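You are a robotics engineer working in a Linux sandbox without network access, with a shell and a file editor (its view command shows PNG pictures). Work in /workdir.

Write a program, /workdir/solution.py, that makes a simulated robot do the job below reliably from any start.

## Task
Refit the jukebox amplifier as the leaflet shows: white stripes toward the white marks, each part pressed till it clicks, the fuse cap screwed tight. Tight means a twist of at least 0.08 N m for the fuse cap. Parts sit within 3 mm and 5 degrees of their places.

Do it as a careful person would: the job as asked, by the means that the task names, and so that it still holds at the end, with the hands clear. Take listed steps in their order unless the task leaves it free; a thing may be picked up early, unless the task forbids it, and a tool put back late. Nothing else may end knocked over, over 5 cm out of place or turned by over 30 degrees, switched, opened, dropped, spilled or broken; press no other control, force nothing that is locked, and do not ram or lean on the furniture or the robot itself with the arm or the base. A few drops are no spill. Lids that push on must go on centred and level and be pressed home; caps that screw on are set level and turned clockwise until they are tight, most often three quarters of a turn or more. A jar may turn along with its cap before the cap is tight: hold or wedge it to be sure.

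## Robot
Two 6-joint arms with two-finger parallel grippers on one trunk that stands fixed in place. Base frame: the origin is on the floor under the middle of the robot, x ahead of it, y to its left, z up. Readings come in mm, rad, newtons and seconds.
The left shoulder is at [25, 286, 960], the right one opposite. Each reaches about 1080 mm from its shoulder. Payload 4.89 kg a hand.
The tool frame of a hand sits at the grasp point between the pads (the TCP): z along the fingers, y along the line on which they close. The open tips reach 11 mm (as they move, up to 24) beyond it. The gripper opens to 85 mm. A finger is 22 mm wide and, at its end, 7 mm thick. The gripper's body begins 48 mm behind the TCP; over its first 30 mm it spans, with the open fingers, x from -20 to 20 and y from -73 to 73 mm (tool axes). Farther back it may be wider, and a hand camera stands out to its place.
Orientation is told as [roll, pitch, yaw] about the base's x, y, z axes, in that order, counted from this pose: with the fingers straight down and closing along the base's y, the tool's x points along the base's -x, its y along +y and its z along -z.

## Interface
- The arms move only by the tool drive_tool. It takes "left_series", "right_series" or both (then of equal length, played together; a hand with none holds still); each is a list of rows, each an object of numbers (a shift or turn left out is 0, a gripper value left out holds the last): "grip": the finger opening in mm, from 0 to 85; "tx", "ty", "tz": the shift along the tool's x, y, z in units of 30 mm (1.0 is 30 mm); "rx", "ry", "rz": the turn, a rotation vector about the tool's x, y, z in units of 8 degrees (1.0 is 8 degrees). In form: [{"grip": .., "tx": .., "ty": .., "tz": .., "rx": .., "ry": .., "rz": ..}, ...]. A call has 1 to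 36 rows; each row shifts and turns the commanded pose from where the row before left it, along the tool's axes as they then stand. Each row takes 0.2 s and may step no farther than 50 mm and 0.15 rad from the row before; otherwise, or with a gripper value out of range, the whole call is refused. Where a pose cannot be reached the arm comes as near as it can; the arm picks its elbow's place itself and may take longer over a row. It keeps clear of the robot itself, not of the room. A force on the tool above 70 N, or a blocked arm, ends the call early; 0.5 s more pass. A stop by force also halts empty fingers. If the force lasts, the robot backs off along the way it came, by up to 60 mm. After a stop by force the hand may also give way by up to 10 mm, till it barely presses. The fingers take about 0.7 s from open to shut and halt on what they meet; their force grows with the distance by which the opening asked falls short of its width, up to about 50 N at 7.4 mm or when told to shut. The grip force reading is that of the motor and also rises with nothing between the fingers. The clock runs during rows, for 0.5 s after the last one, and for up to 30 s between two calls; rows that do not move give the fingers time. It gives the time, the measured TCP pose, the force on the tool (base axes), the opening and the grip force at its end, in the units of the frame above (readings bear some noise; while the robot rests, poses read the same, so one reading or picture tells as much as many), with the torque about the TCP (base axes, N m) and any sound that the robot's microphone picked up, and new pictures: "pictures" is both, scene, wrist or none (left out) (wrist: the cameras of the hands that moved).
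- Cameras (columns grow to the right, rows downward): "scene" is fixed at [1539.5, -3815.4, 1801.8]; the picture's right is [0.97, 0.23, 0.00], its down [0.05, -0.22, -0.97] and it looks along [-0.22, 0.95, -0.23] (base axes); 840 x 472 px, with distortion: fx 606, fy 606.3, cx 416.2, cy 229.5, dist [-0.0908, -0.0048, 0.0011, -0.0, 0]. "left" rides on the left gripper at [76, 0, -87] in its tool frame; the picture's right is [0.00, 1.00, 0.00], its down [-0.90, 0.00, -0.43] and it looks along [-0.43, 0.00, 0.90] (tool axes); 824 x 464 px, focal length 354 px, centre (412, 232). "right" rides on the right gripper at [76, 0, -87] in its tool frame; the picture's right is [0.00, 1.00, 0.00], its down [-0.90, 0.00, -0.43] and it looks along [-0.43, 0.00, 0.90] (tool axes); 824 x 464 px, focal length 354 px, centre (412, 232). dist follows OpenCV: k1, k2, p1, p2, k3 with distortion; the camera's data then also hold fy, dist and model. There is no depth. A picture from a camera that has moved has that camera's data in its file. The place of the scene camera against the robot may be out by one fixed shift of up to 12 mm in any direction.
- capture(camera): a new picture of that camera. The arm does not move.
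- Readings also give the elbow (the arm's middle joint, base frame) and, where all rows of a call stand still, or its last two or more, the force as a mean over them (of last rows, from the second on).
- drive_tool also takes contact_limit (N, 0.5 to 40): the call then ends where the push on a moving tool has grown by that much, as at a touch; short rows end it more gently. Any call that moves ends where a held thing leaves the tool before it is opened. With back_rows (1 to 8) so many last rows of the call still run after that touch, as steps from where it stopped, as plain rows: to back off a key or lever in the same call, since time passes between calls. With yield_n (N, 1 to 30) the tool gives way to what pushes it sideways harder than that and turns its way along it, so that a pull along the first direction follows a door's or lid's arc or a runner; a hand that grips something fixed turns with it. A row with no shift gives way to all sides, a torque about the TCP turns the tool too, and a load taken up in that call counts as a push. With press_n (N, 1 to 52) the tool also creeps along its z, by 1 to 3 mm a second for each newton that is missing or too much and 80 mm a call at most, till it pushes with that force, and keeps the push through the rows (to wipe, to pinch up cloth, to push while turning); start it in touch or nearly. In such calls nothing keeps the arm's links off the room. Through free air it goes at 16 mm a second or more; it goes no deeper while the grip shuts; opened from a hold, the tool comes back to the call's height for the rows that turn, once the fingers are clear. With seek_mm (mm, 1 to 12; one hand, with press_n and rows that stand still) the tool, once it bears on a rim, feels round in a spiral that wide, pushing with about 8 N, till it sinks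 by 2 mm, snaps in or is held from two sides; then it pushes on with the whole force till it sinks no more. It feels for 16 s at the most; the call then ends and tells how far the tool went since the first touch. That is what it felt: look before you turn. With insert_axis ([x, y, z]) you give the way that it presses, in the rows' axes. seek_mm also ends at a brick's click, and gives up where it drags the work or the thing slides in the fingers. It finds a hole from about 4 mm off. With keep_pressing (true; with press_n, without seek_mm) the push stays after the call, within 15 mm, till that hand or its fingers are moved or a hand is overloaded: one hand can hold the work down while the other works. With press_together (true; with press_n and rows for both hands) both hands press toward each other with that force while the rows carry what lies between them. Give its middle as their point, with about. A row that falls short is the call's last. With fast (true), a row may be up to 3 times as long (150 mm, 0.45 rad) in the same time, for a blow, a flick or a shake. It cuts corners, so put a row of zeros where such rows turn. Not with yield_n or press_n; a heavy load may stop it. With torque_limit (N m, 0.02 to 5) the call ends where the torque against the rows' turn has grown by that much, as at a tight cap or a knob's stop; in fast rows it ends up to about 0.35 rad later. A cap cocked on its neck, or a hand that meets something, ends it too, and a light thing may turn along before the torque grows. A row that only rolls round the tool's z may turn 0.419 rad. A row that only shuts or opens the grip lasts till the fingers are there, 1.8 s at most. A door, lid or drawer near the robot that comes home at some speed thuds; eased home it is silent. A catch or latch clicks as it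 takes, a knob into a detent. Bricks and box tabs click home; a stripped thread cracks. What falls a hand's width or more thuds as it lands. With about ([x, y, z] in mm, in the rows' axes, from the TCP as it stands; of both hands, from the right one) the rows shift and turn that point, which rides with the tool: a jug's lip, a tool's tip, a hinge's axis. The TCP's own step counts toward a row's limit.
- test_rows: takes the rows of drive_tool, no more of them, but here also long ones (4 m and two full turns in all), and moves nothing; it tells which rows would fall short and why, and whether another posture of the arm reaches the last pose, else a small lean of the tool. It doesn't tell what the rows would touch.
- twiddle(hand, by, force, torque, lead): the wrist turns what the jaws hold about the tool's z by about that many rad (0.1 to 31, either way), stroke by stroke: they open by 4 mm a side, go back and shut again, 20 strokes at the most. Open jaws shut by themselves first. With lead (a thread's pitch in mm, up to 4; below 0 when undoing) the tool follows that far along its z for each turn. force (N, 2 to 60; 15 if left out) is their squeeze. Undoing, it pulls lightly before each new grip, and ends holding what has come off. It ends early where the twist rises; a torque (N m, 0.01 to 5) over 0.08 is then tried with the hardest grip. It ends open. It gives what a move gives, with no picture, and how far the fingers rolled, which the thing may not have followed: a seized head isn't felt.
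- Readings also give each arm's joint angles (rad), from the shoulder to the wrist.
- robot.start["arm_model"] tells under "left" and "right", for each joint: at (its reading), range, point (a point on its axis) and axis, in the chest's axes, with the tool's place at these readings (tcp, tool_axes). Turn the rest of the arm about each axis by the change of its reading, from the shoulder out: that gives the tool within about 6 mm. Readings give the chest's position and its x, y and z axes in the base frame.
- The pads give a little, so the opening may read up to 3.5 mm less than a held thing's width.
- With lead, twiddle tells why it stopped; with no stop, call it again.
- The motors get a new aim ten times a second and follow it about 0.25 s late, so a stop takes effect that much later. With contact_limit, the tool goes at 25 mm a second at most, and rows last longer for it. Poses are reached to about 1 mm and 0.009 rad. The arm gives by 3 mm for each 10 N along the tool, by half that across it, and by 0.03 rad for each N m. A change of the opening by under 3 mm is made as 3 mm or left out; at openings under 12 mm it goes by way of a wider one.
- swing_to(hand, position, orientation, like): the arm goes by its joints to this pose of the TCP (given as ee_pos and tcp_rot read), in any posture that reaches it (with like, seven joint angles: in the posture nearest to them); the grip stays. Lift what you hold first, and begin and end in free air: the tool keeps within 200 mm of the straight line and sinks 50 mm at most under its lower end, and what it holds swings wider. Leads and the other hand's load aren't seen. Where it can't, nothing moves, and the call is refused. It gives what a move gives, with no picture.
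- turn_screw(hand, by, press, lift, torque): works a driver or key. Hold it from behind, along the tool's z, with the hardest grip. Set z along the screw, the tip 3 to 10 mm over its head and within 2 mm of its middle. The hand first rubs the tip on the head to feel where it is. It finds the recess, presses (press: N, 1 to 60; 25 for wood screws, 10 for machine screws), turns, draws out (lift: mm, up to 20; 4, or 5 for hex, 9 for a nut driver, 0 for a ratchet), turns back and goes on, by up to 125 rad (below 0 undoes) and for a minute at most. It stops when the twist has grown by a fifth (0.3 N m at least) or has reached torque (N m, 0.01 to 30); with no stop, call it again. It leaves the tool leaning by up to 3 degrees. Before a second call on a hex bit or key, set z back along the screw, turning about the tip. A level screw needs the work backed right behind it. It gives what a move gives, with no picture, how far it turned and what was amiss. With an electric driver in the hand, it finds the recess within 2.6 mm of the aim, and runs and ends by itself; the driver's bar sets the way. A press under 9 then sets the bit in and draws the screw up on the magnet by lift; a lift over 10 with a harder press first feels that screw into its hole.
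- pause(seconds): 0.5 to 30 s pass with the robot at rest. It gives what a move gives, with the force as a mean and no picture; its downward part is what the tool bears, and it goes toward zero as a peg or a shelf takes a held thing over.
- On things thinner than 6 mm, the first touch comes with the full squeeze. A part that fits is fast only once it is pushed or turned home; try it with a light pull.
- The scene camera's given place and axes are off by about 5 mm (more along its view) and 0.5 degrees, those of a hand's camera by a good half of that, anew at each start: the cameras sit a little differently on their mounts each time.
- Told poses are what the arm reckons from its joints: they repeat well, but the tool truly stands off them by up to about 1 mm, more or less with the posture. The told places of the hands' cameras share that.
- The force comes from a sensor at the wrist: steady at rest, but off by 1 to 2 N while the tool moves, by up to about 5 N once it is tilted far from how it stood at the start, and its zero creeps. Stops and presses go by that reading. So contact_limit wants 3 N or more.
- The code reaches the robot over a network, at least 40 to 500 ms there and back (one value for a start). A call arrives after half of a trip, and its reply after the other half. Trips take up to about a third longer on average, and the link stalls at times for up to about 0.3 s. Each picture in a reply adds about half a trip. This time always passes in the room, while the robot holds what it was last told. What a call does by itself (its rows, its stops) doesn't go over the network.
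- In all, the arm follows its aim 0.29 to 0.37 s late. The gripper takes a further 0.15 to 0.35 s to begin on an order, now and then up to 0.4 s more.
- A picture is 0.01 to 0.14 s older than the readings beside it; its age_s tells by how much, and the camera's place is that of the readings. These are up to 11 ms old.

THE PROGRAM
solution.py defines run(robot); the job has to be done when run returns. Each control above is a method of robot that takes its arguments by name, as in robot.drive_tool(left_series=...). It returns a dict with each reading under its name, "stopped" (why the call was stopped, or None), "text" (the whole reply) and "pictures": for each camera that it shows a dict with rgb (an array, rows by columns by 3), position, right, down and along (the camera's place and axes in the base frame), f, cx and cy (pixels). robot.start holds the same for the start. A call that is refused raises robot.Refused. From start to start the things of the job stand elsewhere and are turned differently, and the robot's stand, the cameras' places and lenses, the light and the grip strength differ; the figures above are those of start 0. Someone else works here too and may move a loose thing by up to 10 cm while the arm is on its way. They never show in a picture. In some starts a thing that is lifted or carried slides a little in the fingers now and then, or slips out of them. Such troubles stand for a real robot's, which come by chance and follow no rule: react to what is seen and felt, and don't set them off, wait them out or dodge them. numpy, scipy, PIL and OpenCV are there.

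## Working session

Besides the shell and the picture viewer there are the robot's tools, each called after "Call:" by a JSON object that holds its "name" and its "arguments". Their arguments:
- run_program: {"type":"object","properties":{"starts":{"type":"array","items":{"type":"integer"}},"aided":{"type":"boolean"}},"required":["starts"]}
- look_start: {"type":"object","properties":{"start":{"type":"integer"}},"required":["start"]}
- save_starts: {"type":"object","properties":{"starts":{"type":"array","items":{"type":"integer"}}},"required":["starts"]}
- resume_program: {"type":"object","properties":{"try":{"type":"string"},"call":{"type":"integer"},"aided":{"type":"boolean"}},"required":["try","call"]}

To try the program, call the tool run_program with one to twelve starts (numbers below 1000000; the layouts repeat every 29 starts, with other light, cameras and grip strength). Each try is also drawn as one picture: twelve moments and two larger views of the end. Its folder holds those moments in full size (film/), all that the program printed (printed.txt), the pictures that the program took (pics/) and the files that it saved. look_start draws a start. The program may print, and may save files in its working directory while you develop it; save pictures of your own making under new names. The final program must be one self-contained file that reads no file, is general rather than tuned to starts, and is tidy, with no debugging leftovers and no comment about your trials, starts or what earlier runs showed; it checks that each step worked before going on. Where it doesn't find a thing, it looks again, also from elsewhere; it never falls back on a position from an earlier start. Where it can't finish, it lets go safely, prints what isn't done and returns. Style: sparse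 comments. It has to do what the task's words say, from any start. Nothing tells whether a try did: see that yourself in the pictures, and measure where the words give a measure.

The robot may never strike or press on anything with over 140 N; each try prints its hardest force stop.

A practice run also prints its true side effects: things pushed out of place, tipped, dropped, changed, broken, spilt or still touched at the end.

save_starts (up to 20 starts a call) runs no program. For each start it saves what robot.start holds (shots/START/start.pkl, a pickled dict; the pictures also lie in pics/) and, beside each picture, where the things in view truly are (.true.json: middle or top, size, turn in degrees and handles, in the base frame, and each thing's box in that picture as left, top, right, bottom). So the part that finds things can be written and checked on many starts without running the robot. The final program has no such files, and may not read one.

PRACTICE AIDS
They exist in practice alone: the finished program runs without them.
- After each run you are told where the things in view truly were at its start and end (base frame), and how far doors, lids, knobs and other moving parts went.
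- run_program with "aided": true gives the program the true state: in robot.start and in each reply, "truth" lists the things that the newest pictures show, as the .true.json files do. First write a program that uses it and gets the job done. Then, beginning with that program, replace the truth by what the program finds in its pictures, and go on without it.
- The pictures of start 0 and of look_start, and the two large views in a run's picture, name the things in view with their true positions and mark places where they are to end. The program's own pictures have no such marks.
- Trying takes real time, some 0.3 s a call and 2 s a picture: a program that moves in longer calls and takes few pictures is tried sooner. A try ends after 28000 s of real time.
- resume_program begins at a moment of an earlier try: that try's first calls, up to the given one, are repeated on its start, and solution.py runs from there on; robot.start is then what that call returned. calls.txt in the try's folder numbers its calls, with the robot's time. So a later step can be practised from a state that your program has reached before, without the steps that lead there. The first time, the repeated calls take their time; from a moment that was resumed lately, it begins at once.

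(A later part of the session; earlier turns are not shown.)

View /workdir/view/m.png

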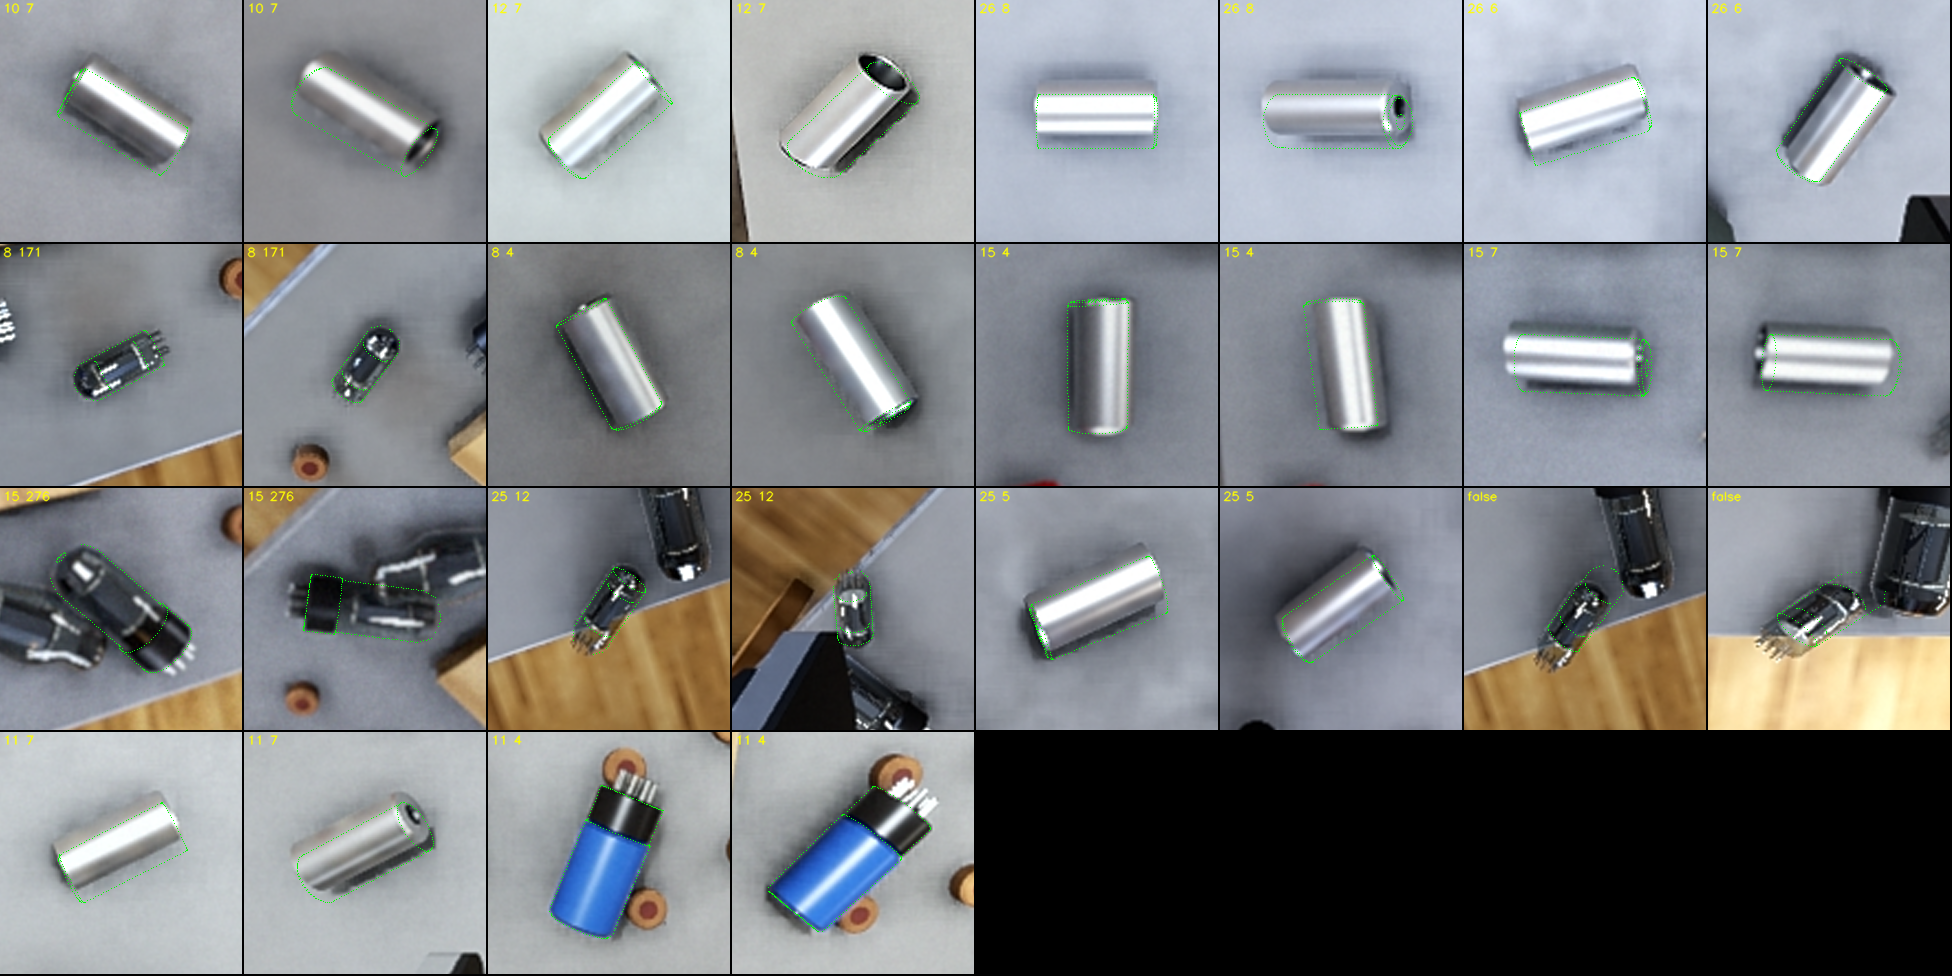

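```bash
cd /workdir && ls -la . src t && wc -l src/*.py
```

```text
.:
total 116
drwxr-xr-x 11 agent agent  4096 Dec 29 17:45 .
drwxr-xr-x 22 root  root   4096 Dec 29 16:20 ..
-rw-r--r--  1 agent agent   495 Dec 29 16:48 cal0.pkl
drwxr-xr-x  3 agent agent  4096 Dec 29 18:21 data
-rw-r--r--  1 agent agent  2681 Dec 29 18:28 dev.py
-rw-r--r--  1 agent agent   759 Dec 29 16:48 dv.py
-rw-r--r--  1 agent agent  1607 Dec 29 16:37 lay.py
drwxr-xr-x  2 agent agent  4096 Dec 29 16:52 lib
-rw-r--r--  1 agent agent   467 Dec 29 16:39 mont.py
drwxr-xr-x  2 agent agent  4096 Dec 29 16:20 pics
-rwxr-xr-x  1 agent agent   128 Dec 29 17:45 py
drwxr-xr-x 48 agent agent  4096 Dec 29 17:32 runs
-rw-r--r--  1 agent agent  1102 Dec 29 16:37 sheet.py
drwxr-xr-x 31 agent agent  4096 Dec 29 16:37 shots
-rw-r--r--  1 agent agent   155 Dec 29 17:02 show.sh
-rw-r--r--  1 agent agent 22311 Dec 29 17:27 solution.py
drwxr-xr-x  2 agent agent  4096 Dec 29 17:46 src
drwxr-xr-x  3 agent agent  4096 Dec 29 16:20 start0
drwxr-xr-x  2 agent agent  4096 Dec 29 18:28 t
-rw-r--r--  1 agent agent  2918 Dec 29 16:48 t1.py
-rw-r--r--  1 agent agent  1513 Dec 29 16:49 t2.py
-rw-r--r--  1 agent agent  1401 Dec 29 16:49 t3.py
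drwxr-xr-x  2 agent agent  4096 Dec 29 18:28 view

src:
total 68
drwxr-xr-x  2 agent agent  4096 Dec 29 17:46 .
drwxr-xr-x 11 agent agent  4096 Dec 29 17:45 ..
-rw-r--r--  1 agent agent  6476 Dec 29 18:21 a_geometry.py
-rw-r--r--  1 agent agent  7942 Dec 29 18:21 b_model.py
-rw-r--r--  1 agent agent  7164 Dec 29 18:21 c_view.py
-rw-r--r--  1 agent agent  3649 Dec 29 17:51 d1_chassis.py
-rw-r--r--  1 agent agent  6291 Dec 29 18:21 d2_outline.py
-rw-r--r--  1 agent agent 12068 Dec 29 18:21 d3_scene.py
-rw-r--r--  1 agent agent  6838 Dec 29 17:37 e_motion.py
-rw-r--r--  1 agent agent  2584 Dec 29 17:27 x_collect.py

t:
total 24
drwxr-xr-x  2 agent agent 4096 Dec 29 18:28 .
drwxr-xr-x 11 agent agent 4096 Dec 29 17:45 ..
-rw-r--r--  1 agent agent  860 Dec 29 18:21 a.py
-rw-r--r--  1 agent agent  680 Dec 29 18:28 b.py
-rw-r--r--  1 agent agent 1069 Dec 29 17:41 gt.py
-rw-r--r--  1 agent agent  970 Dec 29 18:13 r.py
  165 src/a_geometry.py
  178 src/b_model.py
  161 src/c_view.py
   68 src/d1_chassis.py
  110 src/d2_outline.py
  229 src/d3_scene.py
  159 src/e_motion.py
   38 src/x_collect.py
 1108 total
```

```bash
cd /workdir && cat src/a_geometry.py src/b_model.py
```

```text
"""Refits the jukebox amplifier with both arms, seeing through the hand cameras."""
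import itertools
from dataclasses import dataclass
from functools import cache, cached_property

import cv2
import numpy as np
from scipy import ndimage
from scipy.optimize import least_squares
from scipy.sparse.csgraph import dijkstra
from scipy.spatial.transform import Rotation

# ---------------------------------------------------------------- geometry (mm, rad)

UP = np.array([0.0, 0.0, 1.0])
DEG = np.pi / 180
inv, norm = np.linalg.inv, np.linalg.norm


def unit(v):
    v = np.asarray(v, float)
    return v / np.maximum(norm(v, axis=-1, keepdims=True), 1e-12)


def frame(position=(0, 0, 0), axes=np.eye(3)):
    position, axes = np.asarray(position, float), np.asarray(axes)
    pose = np.zeros(np.broadcast_shapes(position.shape[:-1], axes.shape[:-2]) + (4, 4))
    pose[..., :3, :3], pose[..., :3, 3], pose[..., 3, 3] = axes, position, 1
    return pose


def vector(x, y, z):
    return np.stack(np.broadcast_arrays(x, y, z), -1).astype(float)


def shift(x=0, y=0, z=0):
    return frame(vector(x, y, z))


def turn(x=0, y=0, z=0):
    v = vector(x, y, z)
    return frame(axes=Rotation.from_rotvec(v.reshape(-1, 3)).as_matrix().reshape(v.shape + (3,)))


def nudge(six):
    return shift(*six[:3]) @ turn(*six[3:])


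def apply(pose, points):
    moved = np.asarray(points) @ np.swapaxes(pose[..., :3, :3], -1, -2)
    return moved + (pose[..., None, :3, 3] if pose.ndim > 2 else pose[:3, 3])


def angle_of(pose):
    return np.arccos(np.clip((np.trace(pose[..., :3, :3], axis1=-2, axis2=-1) - 1) / 2, -1, 1))


def wrap(angle):
    return (angle + np.pi) % (2 * np.pi) - np.pi


def combos(*axes):
    """Every combination of the given values, one array an axis."""
    return [a.ravel() for a in np.meshgrid(*axes, indexing='ij')]


def circle(n):
    return np.arange(n) * 2 * np.pi / n - np.pi


def between(a, b, step):
    rv = Rotation.from_matrix((inv(a) @ b)[:3, :3]).as_rotvec()
    n = int(np.ceil(max(norm(b[:3, 3] - a[:3, 3]) / step, norm(rv) / 0.12, 1)))
    t = np.arange(1, n + 1)[:, None] / n
    return frame(a[:3, 3] + (b[:3, 3] - a[:3, 3]) * t, (a @ turn(*(rv * t).T))[:, :3, :3])


class Failed(Exception):
    """A step did not work."""


# ---------------------------------------------------------------- the arms

DOWN = turn(y=np.pi)
EYE = frame((76, 0, -87), unit([[0, 1, 0], [-0.9026, 0, -0.4305], [-0.4305, 0, 0.9026]]).T)
UPPER_ARM, FOREARM, SIDE, WRIST, HAND = 425, 392, 134, 100, 242
JOINTS_LOW = np.array([-2.9, -1.2, 0.16, -1.05, 0.35, -3.0])
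JOINTS_HIGH = np.array([2.9, 1.85, 2.7, 4.6, 2.79, 3.0])


def tip(opening):
    """How far the fingertips reach beyond the TCP."""
    return np.sqrt(57.15 ** 2 - (opening / 2 - 5.3) ** 2) - 32.4


def hand_balls(opening):
    """Spheres (x, y, z, radius) that cover a hand, in its tool frame."""
    t, h = tip(opening), opening / 2

    def row(a, b, radius, n):
        return [(*p, radius) for p in np.linspace(a, b, n)]

    finger = [(x, h + y, t, 0) for x in (-11, 11) for y in (0, 7.5)]
    for x in (-7.3, 0, 7.3):
        finger += row((x, h + 3.75, t - 3.75), (x, h + 3.75, t - 31), 3.75, 5)
    for x in (-6.5, 6.5):
        finger += row((x, h + 7.6, t - 39), (x, h + 16, t - 45), 8, 2)
        finger += row((x, h + 25.6, t - 51), (x, 55 + h / 5, t - 88 - h / 4), 8, 5)
    for x in (-11.5, 11.5):
        finger += row((x, h + 7.6, t - 45), (x, 13, -77), 8.5, 5)
    finger += [(0, 44, -80, 13)]
    body = row((0, -18, -88), (0, 18, -88), 24, 3) + row((0, 0, -112), (0, 0, -190), 40, 4)
    body += row((84, -8, -100), (84, 8, -100), 22, 2) + row((45, 0, -128), (68, 0, -116), 12, 2)
    body += [(-52, 0, z, 20) for z in (-92, -112)]
    return np.array(finger + [(x, -y, z, r) for x, y, z, r in finger] + body)


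class Chain:
    """Kinematics of one arm with its elbow up."""

    def __init__(self, side, base):
        self.side, self.base = side, np.asarray(base, float)

    def forward(self, q):
        """The tool poses, and spheres along the wrist and the links."""
        s, a = self.side, [q[..., i, None] for i in range(6)]
        out = np.cos(a[0]) * [1, 0, 0] - s * np.sin(a[0]) * [0, 1, 0]
        across = -s * np.cross(UP, out)

        def ray(angle):
            return np.sin(angle) * out + np.cos(angle) * UP

        elbow = self.base + UPPER_ARM * ray(a[1])
        wrist = elbow + FOREARM * ray(a[1] + a[2])
        pitch = a[1] + a[2] - a[3] + np.pi / 2
        w = ray(pitch)
        z = np.sin(a[4]) * ray(pitch + np.pi / 2) + np.cos(a[4]) * across
        x = -np.cos(a[5]) * w + s * np.sin(a[5]) * np.cross(z, w)
        bend = wrist + SIDE * across
        knuckle = bend + WRIST * w
        links = [elbow + (wrist - elbow) * t for t in np.linspace(0, 1, 7)]
        links += [wrist + 65 * across, bend, bend - 25 * w, bend + 50 * w, knuckle, knuckle - 25 * z]
        links += [elbow + 138 * across, (elbow + self.base) / 2 + 138 * across]
        links = np.stack(links, -2)
        tool = frame(knuckle + HAND * z, np.stack([x, np.cross(z, x), z], -1))
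        return tool, np.concatenate([links, np.full(links.shape[:-1] + (1,), 56)], -1)

    def joints(self, tool):
        """The joint angles for tool poses, NaN where these are out of reach."""
        s, x, z = self.side, tool[..., :3, 0], tool[..., :3, 2]
        p = tool[..., :3, 3] - HAND * z - self.base
        with np.errstate(invalid='ignore', divide='ignore'):
            swing = np.arctan2(p[..., 1], p[..., 0]) + s * np.arcsin(SIDE / norm(p[..., :2], axis=-1))
            out = vector(np.cos(swing), np.sin(swing), 0)
            lean = np.arccos(-s * (z * np.cross(UP, out)).sum(-1))
            pitch = wrap(np.arctan2(-z[..., 2], (z * out).sum(-1)) - np.pi / 2) + np.pi / 2
            w = np.sin(pitch)[..., None] * out + np.cos(pitch)[..., None] * UP
            roll = np.arctan2(s * (x * np.cross(z, w)).sum(-1), -(x * w).sum(-1))
            far, high = (p * out).sum(-1) - WRIST * np.sin(pitch), p[..., 2] - WRIST * np.cos(pitch)
            elbow = np.arccos((far ** 2 + high ** 2 - UPPER_ARM ** 2 - FOREARM ** 2) / (2 * UPPER_ARM * FOREARM))
            lift = np.arctan2(far, high) - np.arctan2(FOREARM * np.sin(elbow), UPPER_ARM + FOREARM * np.cos(elbow))
            q = np.stack([-s * swing, lift, elbow, lift + elbow - pitch + np.pi / 2, lean, roll], -1)
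            return np.where(((q > JOINTS_LOW) & (q < JOINTS_HIGH)).all(-1, keepdims=True), q, np.nan)


# ---------------------------------------------------------------- the parts and the chassis

@dataclass(frozen=True)
class Kind:
    """A solid of revolution. Its frame has z from foot to top, and x toward the stripe if it has one."""
    name: str
    profile: tuple      # (z, radius) from the foot up
    zones: tuple        # (z up to which it goes, material)
    side_grip: float    # z at the middle of fingers that take it from the side
    top_grip: float     # z at the tips of fingers that take it from the top
    rings: tuple = ()   # (z, radius) of further circles that show
    flat: bool = False  # stands on its foot
    keyed: bool = False

    @property
    def length(self):
        return self.profile[-1][0]

    @property
    def girth(self):
        return max(r for _, r in self.profile)

    @property
    def pins(self):
        end, material = self.zones[0]
        return end if material == 'pins' else 0

    @property
    def plain(self):
        """Whether its ends are alike in colour."""
        return len({material for _, material in self.zones} - {'pins'}) == 1

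    def zone(self, z):
        return np.searchsorted([end for end, _ in self.zones[:-1]], z)

    def radius(self, z):
        return np.interp(z, *np.transpose(self.profile))

    def width(self, low, high):
        return 2 * self.radius(np.linspace(low, high, 30)).max()

    def balls(self):
        z = np.linspace(0, self.length, int(self.length / 4) + 1)
        r = np.minimum(self.radius(z), np.minimum(z, self.length - z) + 0.3 * self.radius(z))
        return np.column_stack([0 * z, 0 * z, z, r])


OCTAL = ((0, 9.5), (10, 9.5), (10, 16.25), (28, 16.25))
BULB = Kind('pilot bulb', ((0, 3), (7, 3), (7, 5), (22, 5), (26, 3)), ((7, 'brass'), (26, 'cream')), 2, 15)
FUSE = Kind('fuse', ((0, 3), (32, 3)), ((32, 'steel'),), 6, 20, rings=((6, 3), (26, 3)))
KNOB = Kind('volume knob', ((0, 15), (20, 15)), ((20, 'cream'),), -3, 4, flat=True)
COVER = Kind('lamp cover', ((0, 11), (30, 11), (35, 9), (37, 4)), ((37, 'red'),), 4, 17)
FUSE_CAP = Kind('fuse cap', ((0, 12.5), (25, 12.5)), ((25, 'black'),), -1, 12, flat=True)
SMALL = Kind('small valve', ((0, 6.4), (7, 6.4), (7, 10.3), (45, 10.3), (50, 6.5), (52, 1)),
             ((7, 'pins'), (52, 'glass')), 14, 28, rings=((15, 8.3), (37, 8.3)))
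SHIELD = Kind('valve shield', ((0, 13.75), (58.5, 13.75), (60, 12.25)), ((60, 'metal'),), 16, 34, rings=((60, 4), (58.5, 13.75)))
CAPACITOR = Kind('capacitor', OCTAL + ((28, 17), (76.5, 17), (78, 15.5)),
                 ((10, 'pins'), (28, 'black'), (78, 'blue')), 34, 50, rings=((78, 14),), keyed=True)
OUTPUT = Kind('output valve', OCTAL + ((28, 15), (77, 15), (85, 11.5), (88, 3)),
              ((10, 'pins'), (28, 'black'), (88, 'glass')), 40, 58, keyed=True)
TALL = Kind('tall valve', OCTAL + ((28, 15), (65, 21), (72, 21), (88, 14), (98, 13.7), (104, 8), (106, 2)),
            ((10, 'pins'), (28, 'brown'), (106, 'glass')), 19, 58, keyed=True)


@dataclass(frozen=True)
class Seat:
    """A place in the chassis frame: x along it, y to its back, z up from the table."""
    kind: Kind
    x: float
    y: float
    z: float        # of the part's foot when it is home
    mouth: float    # the highest that the foot can touch anything

    def pose(self):
        return shift(self.x, self.y, self.z) @ turn(z=-90 * DEG)


SMALL_SOCKETS = ((-120, -64), (-65, -64), (-10, -64))
OCTAL_SOCKETS = ((0, 68), (-35, 0), (35, 0), (-105, 0))
JOB = ([Seat(BULB, 52, -66, 56, 64), Seat(FUSE, 112, -6, 54, 74),
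        Seat(KNOB, 115, -64, 58, 72), Seat(COVER, 52, -66, 55, 82), Seat(FUSE_CAP, 112, -6, 66, 86)]
       + [Seat(SMALL, x, y, 55.1, 62.1) for x, y in SMALL_SOCKETS]
       + [Seat(SHIELD, x, y, 55, 107) for x, y in SMALL_SOCKETS]
       + [Seat(kind, x, y, 56.2, 66.2) for kind, (x, y) in zip((CAPACITOR, OUTPUT, OUTPUT, TALL), OCTAL_SOCKETS)])
KINDS = list(dict.fromkeys(seat.kind for seat in JOB))
USUAL_TABLE, DECK, BLOCK_TOP = 730, 50, 18

# The valve block's holes: x, y, radius, and the height of the foot of a part that stands in it.
BLOCK_HOLES = {OUTPUT: ((-69, 61, 10.5, 8), (-65, -5, 10.5, 8)), TALL: ((0, 61, 10.5, 8),),
               CAPACITOR: ((69, 60, 10.5, 8),), SMALL: ((4, -4, 7, 11), (60, -4, 7, 11), (60, -60, 7, 11)),
               BULB: ((2, -62, 3.7, 11),), FUSE: ((-55, -62, 3.7, 4),)}

# Log brightness against the table, red and blue against green; then how far each may stray.
MATERIALS = {'glass': ((-0.8, 0, 0), (0.5, 0.12, 0.12)), 'pins': ((-0.5, 0, 0), (0.7, 0.12, 0.12)),
             'metal': ((0.1, 0, 0), (0.55, 0.08, 0.08)), 'black': ((-1.6, 0, 0), (1.0, 0.15, 0.15)),
             'blue': ((-0.45, -0.55, 0.55), (0.7, 0.3, 0.3)), 'brown': ((-1, 0.5, -0.25), (0.6, 0.25, 0.2)),
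             'red': ((-0.9, 1.5, 0.05), (0.7, 0.7, 0.25)), 'cream': ((0.3, 0.02, -0.15), (0.5, 0.1, 0.18)),
             'brass': ((-0.3, 0.12, -0.4), (0.6, 0.2, 0.35)), 'steel': ((-0.3, 0.05, -0.1), (0.9, 0.2, 0.3))}


@dataclass(eq=False)
class Part:
    kind: Kind
    pose: np.ndarray
    sunk: float = 0     # how deep it stands in a hole

    @property
    def centre(self):
        return apply(self.pose, [0, 0, self.kind.length / 2])

    @property
    def upright(self):
        return self.pose[2, 2] > 0.8

    def turned_over(self):
        return self.pose @ shift(z=self.kind.length) @ turn(y=np.pi)

    def balls(self):
        return placed(self.pose, self.kind.balls())

    def solid(self):
        half = (self.kind.girth, self.kind.girth, self.kind.length / 2)
        return Solid(self.pose @ shift(z=half[2]), half, True)


@dataclass
class Solid:
    """A box, or a cylinder along z."""
    pose: np.ndarray
    half: tuple
    round: bool = False

    def points(self):
        return apply(self.pose, vector(*combos(*[np.linspace(-h, h, 5) for h in self.half])))


def chassis_solids(pose):
    posts = ([(x, y, 18.5, 66.2) for x, y in OCTAL_SOCKETS] + [(x, y, 12, 62.1) for x, y in SMALL_SOCKETS]
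             + [(52, -66, 8, 64), (115, -64, 3, 72), (112, -6, 10, 64), (112, -6, 7.3, 74)])
    return ([Solid(pose @ shift(z=DECK / 2), (150, 95, DECK / 2))]
            + [Solid(pose @ shift(x, 60, 57), (35, 25, 57)) for x in (-105, 105)]
            + [Solid(pose @ shift(x, y, top / 2), (r, r, top / 2), True) for x, y, r, top in posts])


def leaflet_solids(pose):
    return [Solid(pose @ shift(0, side * 48, 132) @ turn(x=side * 20 * DEG), (218, 5, 145)) for side in (-1, 1)]


def placed(pose, balls):
    centres = apply(pose, balls[:, :3])
    return np.concatenate([centres, np.broadcast_to(balls[:, 3:], centres.shape[:-1] + (1,))], -1)


def gap_to_solids(balls, solids, far=40.0):
    """The least gap, up to far, of each set of spheres (..., n, 4) to the solids."""
    flat = balls.reshape(-1, 4)
    gaps = np.full(len(flat), float(far))
    low, high = (flat[:, :3] - flat[:, 3:]).min(0), (flat[:, :3] + flat[:, 3:]).max(0)
    for solid in solids:
        middle, extent = solid.pose[:3, 3], np.abs(solid.pose[:3, :3]) @ solid.half + far
        if (middle - extent > high).any() or (middle + extent < low).any():
            continue
        p = np.abs((flat[:, :3] - middle) @ solid.pose[:3, :3])
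        near = np.flatnonzero((p - solid.half).max(1) - flat[:, 3] < far)
        p = p[near]
        d = np.column_stack([norm(p[:, :2], axis=1), p[:, 2]]) - solid.half[1:] if solid.round else p - solid.half
        distance = norm(np.maximum(d, 0), axis=1) + np.minimum(d.max(1), 0)
        gaps[near] = np.minimum(gaps[near], distance - flat[near, 3])
    return gaps.reshape(balls.shape[:-1]).min(-1)


def gap_to_balls(balls, others):
    """The least gap of each set of spheres (..., n, 4) to other spheres."""
    a, b = balls[..., :3], others[..., :3]
    square = (a * a).sum(-1)[..., None] + (b * b).sum(-1)[..., None, :] - 2 * a @ np.swapaxes(b, -1, -2)
    return (np.sqrt(np.maximum(square, 0)) - balls[..., 3:] - others[..., None, :, 3]).min((-1, -2))
```

```bash
cd /workdir && cat src/c_view.py src/d1_chassis.py
```

```text
# ---------------------------------------------------------------- pictures

def blur(image, sigma):
    return cv2.GaussianBlur(image, (0, 0), sigma)


def disc(radius):
    return cv2.getStructuringElement(cv2.MORPH_ELLIPSE, (2 * int(radius) + 1,) * 2)


def sample(image, pixels):
    """Reads a picture between its pixels; outside it is 0."""
    flat = pixels.reshape(-1, 2).astype(np.float32)
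    padded = np.resize(flat, (len(flat) // 1000 + 1, 1000, 2))
    values = cv2.remap(image, padded, None, cv2.INTER_LINEAR).reshape((-1,) + image.shape[2:])
    return values[:len(flat)].reshape(pixels.shape[:-1] + image.shape[2:])


def tones(rgb):
    """Log brightness, and the log ratios of red and of blue to green."""
    red, green, blue = cv2.split(np.log(rgb.astype(np.float32) + 12))
    return cv2.merge([(red + green + blue) / 3, red - green, blue - green])


def slope(image):
    return cv2.Sobel(image, -1, 1, 0) / 8, cv2.Sobel(image, -1, 0, 1) / 8


def colour_cast(rgb):
    """The tint of a camera, from the smooth and nearly grey parts of a picture of the table."""
    tone = blur(tones(rgb), 1.5)
    tints = tone[(np.hypot(*slope(tone[..., 0])) < 0.01) & (tone[..., 0] > 4.3), 1:]
    cast = np.zeros(2)
    for reach in (0.2, 0.1, 0.06):
        cast = np.median(tints[norm(tints - cast, axis=1) < reach], axis=0)
    return np.float32([0, *cast])


class View:
    """A hand camera's picture, with the pixels that the robot itself covers."""

    def __init__(self, picture, arm, robot_balls):
        self.rgb, self.hand, self.tool = picture['rgb'], arm.name, arm.measured
        self.focal, self.centre = picture['f'], np.array([picture['cx'], picture['cy']]) - 0.5
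        self.mount, self.cast, self.robot_balls = arm.mount, arm.cast, robot_balls

    @property
    def camera(self):
        return self.tool @ EYE @ nudge(self.mount)

    def project(self, points, camera=None):
        p = apply(inv(self.camera if camera is None else camera), points)
        return p[..., :2] / np.maximum(p[..., 2:], 1e-3) * self.focal + self.centre

    def cover(self, balls):
        """The pixels that the spheres hide."""
        mask = np.zeros(self.rgb.shape[:2], np.uint8)
        rim = vector(np.cos(circle(12)), np.sin(circle(12)), 0)
        for *centre, radius in placed(inv(self.camera), balls):
            ray = unit(centre)
            side = unit(np.cross(ray, [0.01, 1, 0]))
            p = centre + radius * 1.04 * rim @ np.array([side, np.cross(ray, side), ray])
            if p[:, 2].min() > 10:
                cv2.fillConvexPoly(mask, np.int32(p[:, :2] / p[:, 2:] * self.focal + self.centre + 0.5), 1)
        return mask

    def unhidden(self, solids, level):
        """1 where neither the robot nor a solid hides what lies at that height."""
        mask = self.clear.copy()
        for solid in solids:
            points = solid.points()
            points[:, 2] = np.maximum(points[:, 2], level)
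            points = points[apply(inv(self.camera), points)[:, 2] > 20]
            if len(points):
                cv2.fillConvexPoly(mask, cv2.convexHull(np.int32(self.project(points))), 0)
        return mask

    @cached_property
    def clear(self):
        """1 where the robot is not in the way."""
        hidden = cv2.morphologyEx(self.cover(self.robot_balls + [0, 0, 0, 1.5]), cv2.MORPH_CLOSE, disc(12))
        return 1 - hidden.astype(np.float32)

    @cached_property
    def tone(self):
        return blur(tones(self.rgb) - self.cast * (self.rgb.min(2, keepdims=True) < 250), 0.7)

    @cached_property
    def slopes(self):
        return slope(self.tone * np.float32([1, 0.7, 0.7]))

    @cached_property
    def plain(self):
        """Numbers the smooth grey patches, which may be bare table."""
        light, red, blue = cv2.split(blur(self.tone, 1))
        grey = (np.abs(red) < 0.055) & (np.abs(blue) < 0.13) & (light > 3.9)
        mask = np.uint8(grey & (np.hypot(*slope(light)) < 0.02) & (self.clear > 0))
        return cv2.connectedComponents(cv2.morphologyEx(mask, cv2.MORPH_OPEN, disc(1)), connectivity=4)[1]

    def set_bare(self, pixels):
        """Notes the pixels of bare table, and the tones against its brightness near by."""
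        self.bare = np.float32(pixels)
        small = cv2.merge([self.bare * self.tone[..., 0], self.bare])[::8, ::8]
        small = blur(small, 4) + 0.01 * small.mean((0, 1)) + np.float32([5e-6, 1e-6])
        light = cv2.resize(small[..., 0] / small[..., 1], pixels.shape[::-1])
        self.against_table = blur(self.tone, 1) - light[..., None] * np.float32([1, 0, 0])

    def read(self, image, points):
        return sample(image, self.project(points))


class Grid:
    """Square cells round the origin of a frame, with columns along its x and rows along its y."""

    def __init__(self, pose, half_x, half_y, step):
        self.pose, self.step = pose, step
        self.x, self.y = np.meshgrid(*[np.arange(-(h // step), h // step + 1) * step for h in (half_x, half_y)])

    def points(self, z=0):
        return apply(self.pose, vector(self.x, self.y, z))

    def cells(self, points):
        return (apply(inv(self.pose), points)[..., :2] - [self.x[0, 0], self.y[0, 0]]) / self.step

    def local(self, yaw):
        """The cells' x and y in axes that are turned by yaw."""
        return self.x * np.cos(yaw) + self.y * np.sin(yaw), self.y * np.cos(yaw) - self.x * np.sin(yaw)

    def search(self, evidence, pattern, reach, yaws):
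        """For each cell, the best match of the layers of pattern(x, y) with those of the evidence, and its yaw."""
        window = Grid(self.pose, reach, reach, self.step)
        layers = np.float32(evidence).reshape(-1, *self.x.shape)
        best, best_yaw = np.full(self.x.shape, -np.inf), np.zeros(self.x.shape)
        for yaw in yaws:
            kernels = np.float32(pattern(*window.local(yaw))).reshape(-1, *window.x.shape)
            match = sum(cv2.filter2D(layer, -1, kernel, borderType=cv2.BORDER_CONSTANT)
                        for layer, kernel in zip(layers, kernels))
            best_yaw[match > best], best = yaw, np.maximum(best, match)
        return best, best_yaw

    def peak(self, match, yaw):
        i = np.unravel_index(match.argmax(), match.shape)
        return self.pose @ shift(self.x[i], self.y[i]) @ turn(z=yaw[i]), match[i]

    def vote(self, views, z, test):
        """From -1 to 1: how far the views agree that the cells at height z lie in the pixels test(view)."""
        total, seen, points = 0, 1e-4, self.points(z)
        for view in views:
            yes, clear = cv2.split(view.read(cv2.merge([view.clear * test(view), view.clear]), points))
            total, seen = total + 2 * yes - clear, seen + clear
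        return total / seen


def aimed(target, direction, distance, roll):
    """Tool poses whose camera looks along direction and has the target clear of the fingers."""
    along = unit(direction)
    right = unit(np.cross(along, vector(np.cos(roll), np.sin(roll), 0)))
    camera = frame(target - along * np.reshape(distance, (-1, 1)), np.stack([right, np.cross(along, right), along], -1))
    return camera @ turn(x=-10 * DEG) @ inv(EYE)


# ---------------------------------------------------------------- finding the chassis

SOCKETS = ([(vector(x, y, 66.2), 8, 8.75, 1.4) for x, y in OCTAL_SOCKETS]
           + [(vector(x, y, 62.1), 9, 5.9, 0.8) for x, y in SMALL_SOCKETS])


def spot_chassis(views, table):
    """The rough pose of the chassis, by its green deck, and how well that matches."""
    def green(view):
        light, red, blue = cv2.split(view.tone)
        return (red < -0.06) & (red > -0.35) & (blue < 0.03) & (blue > -0.18) & (light > 4.1)

    def deck(x, y):
        outside = np.maximum(np.abs(x) - 150, np.abs(y) - 95)
        pattern = (outside < 0) - 0.5 * ((outside > 10) & (outside < 40))
        pattern[(np.abs(np.abs(x) - 105) < 35) & (np.abs(y - 60) < 25)] = -2
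        for (sx, sy, _), _, ring, _ in SOCKETS:
            pattern[np.hypot(x - sx, y - sy) < 2 * ring] = -3
        return pattern / np.abs(pattern).sum()

    grid = Grid(shift(650, 0, table), 650, 1000, 5)
    return grid.peak(*grid.search(grid.vote(views, DECK + 6, green), deck, 230, circle(120)))


def sight_sockets(view, chassis, reach):
    """The (place on the chassis, pixel) of each socket whose ring of holes shows within reach of its place."""
    sightings = []
    for centre, holes, ring, hole in SOCKETS:
        pose = chassis @ frame(centre)
        area, stamp = (Grid(pose, ring * 1.3 + extra, ring * 1.3 + extra, 0.25) for extra in (reach, 0))
        if view.read(view.clear, stamp.points()[::8, ::8]).min() < 1:
            continue
        angles = (np.arange(holes)[:, None, None] + 0.5) * 2 * np.pi / holes
        distance = np.hypot(stamp.x - ring * np.cos(angles), stamp.y - ring * np.sin(angles)).min(0)
        pixel = norm(view.camera[:3, 3] - pose[:3, 3]) / view.focal
        pattern = blur(np.float32(distance > hole), 0.6 * pixel / 0.25)
        match = cv2.matchTemplate(view.read(view.tone[..., 0], area.points()), pattern, cv2.TM_CCOEFF_NORMED)
        _, best, _, (i, j) = cv2.minMaxLoc(match)
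        if best > 0.7 and 0 < min(i, j) and max(i, j) < len(match) - 1:
            fine = [(a - c) / (2 * (a + c - 2 * b)) for a, b, c in (match[j, i - 1:i + 2], match[j - 1:j + 2, i])]
            offset = (np.add((i, j), fine) - (len(match) - 1) / 2) * 0.25
            sightings.append((centre, view.project(apply(pose, [*offset, 0]))))
    return sightings


def calibrate(views, chassis):
    """Fits the chassis pose and corrects the cameras' mounts; gives the pose and the sightings that agree, by hand."""
    mounts = {view.hand: view.mount for view in views}

    def errors(x, seen):
        for k, mount in enumerate(mounts.values()):
            mount[:] = x[4 + 6 * k:10 + 6 * k]
        pose = chassis @ shift(*x[:3]) @ turn(z=x[3])
        misses = [view.project(apply(pose, places)) - pixels for view, places, pixels in seen]
        return np.r_[np.ravel(np.vstack(misses)), x[2] / 20, x[4:] / np.tile([6] * 3 + [0.02] * 3, len(mounts))]

    for reach in (13, 9, 3):
        seen = [(view, *map(np.array, zip(*found))) for view in views if (found := sight_sockets(view, chassis, reach))]
        if not seen:
            raise Failed('the sockets do not show')
        fit = least_squares(errors, np.r_[np.zeros(4), *mounts.values()], args=(seen,), loss='soft_l1', f_scale=0.6,
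                            x_scale='jac')
        hands = np.concatenate([[view.hand] * len(places) for view, places, _ in seen])
        good = norm(errors(fit.x, seen)[:2 * len(hands)].reshape(-1, 2), axis=1) < 1.2
        chassis = chassis @ shift(*fit.x[:3]) @ turn(z=fit.x[3])
    return chassis, {hand: good[hands == hand].sum() for hand in mounts}
```

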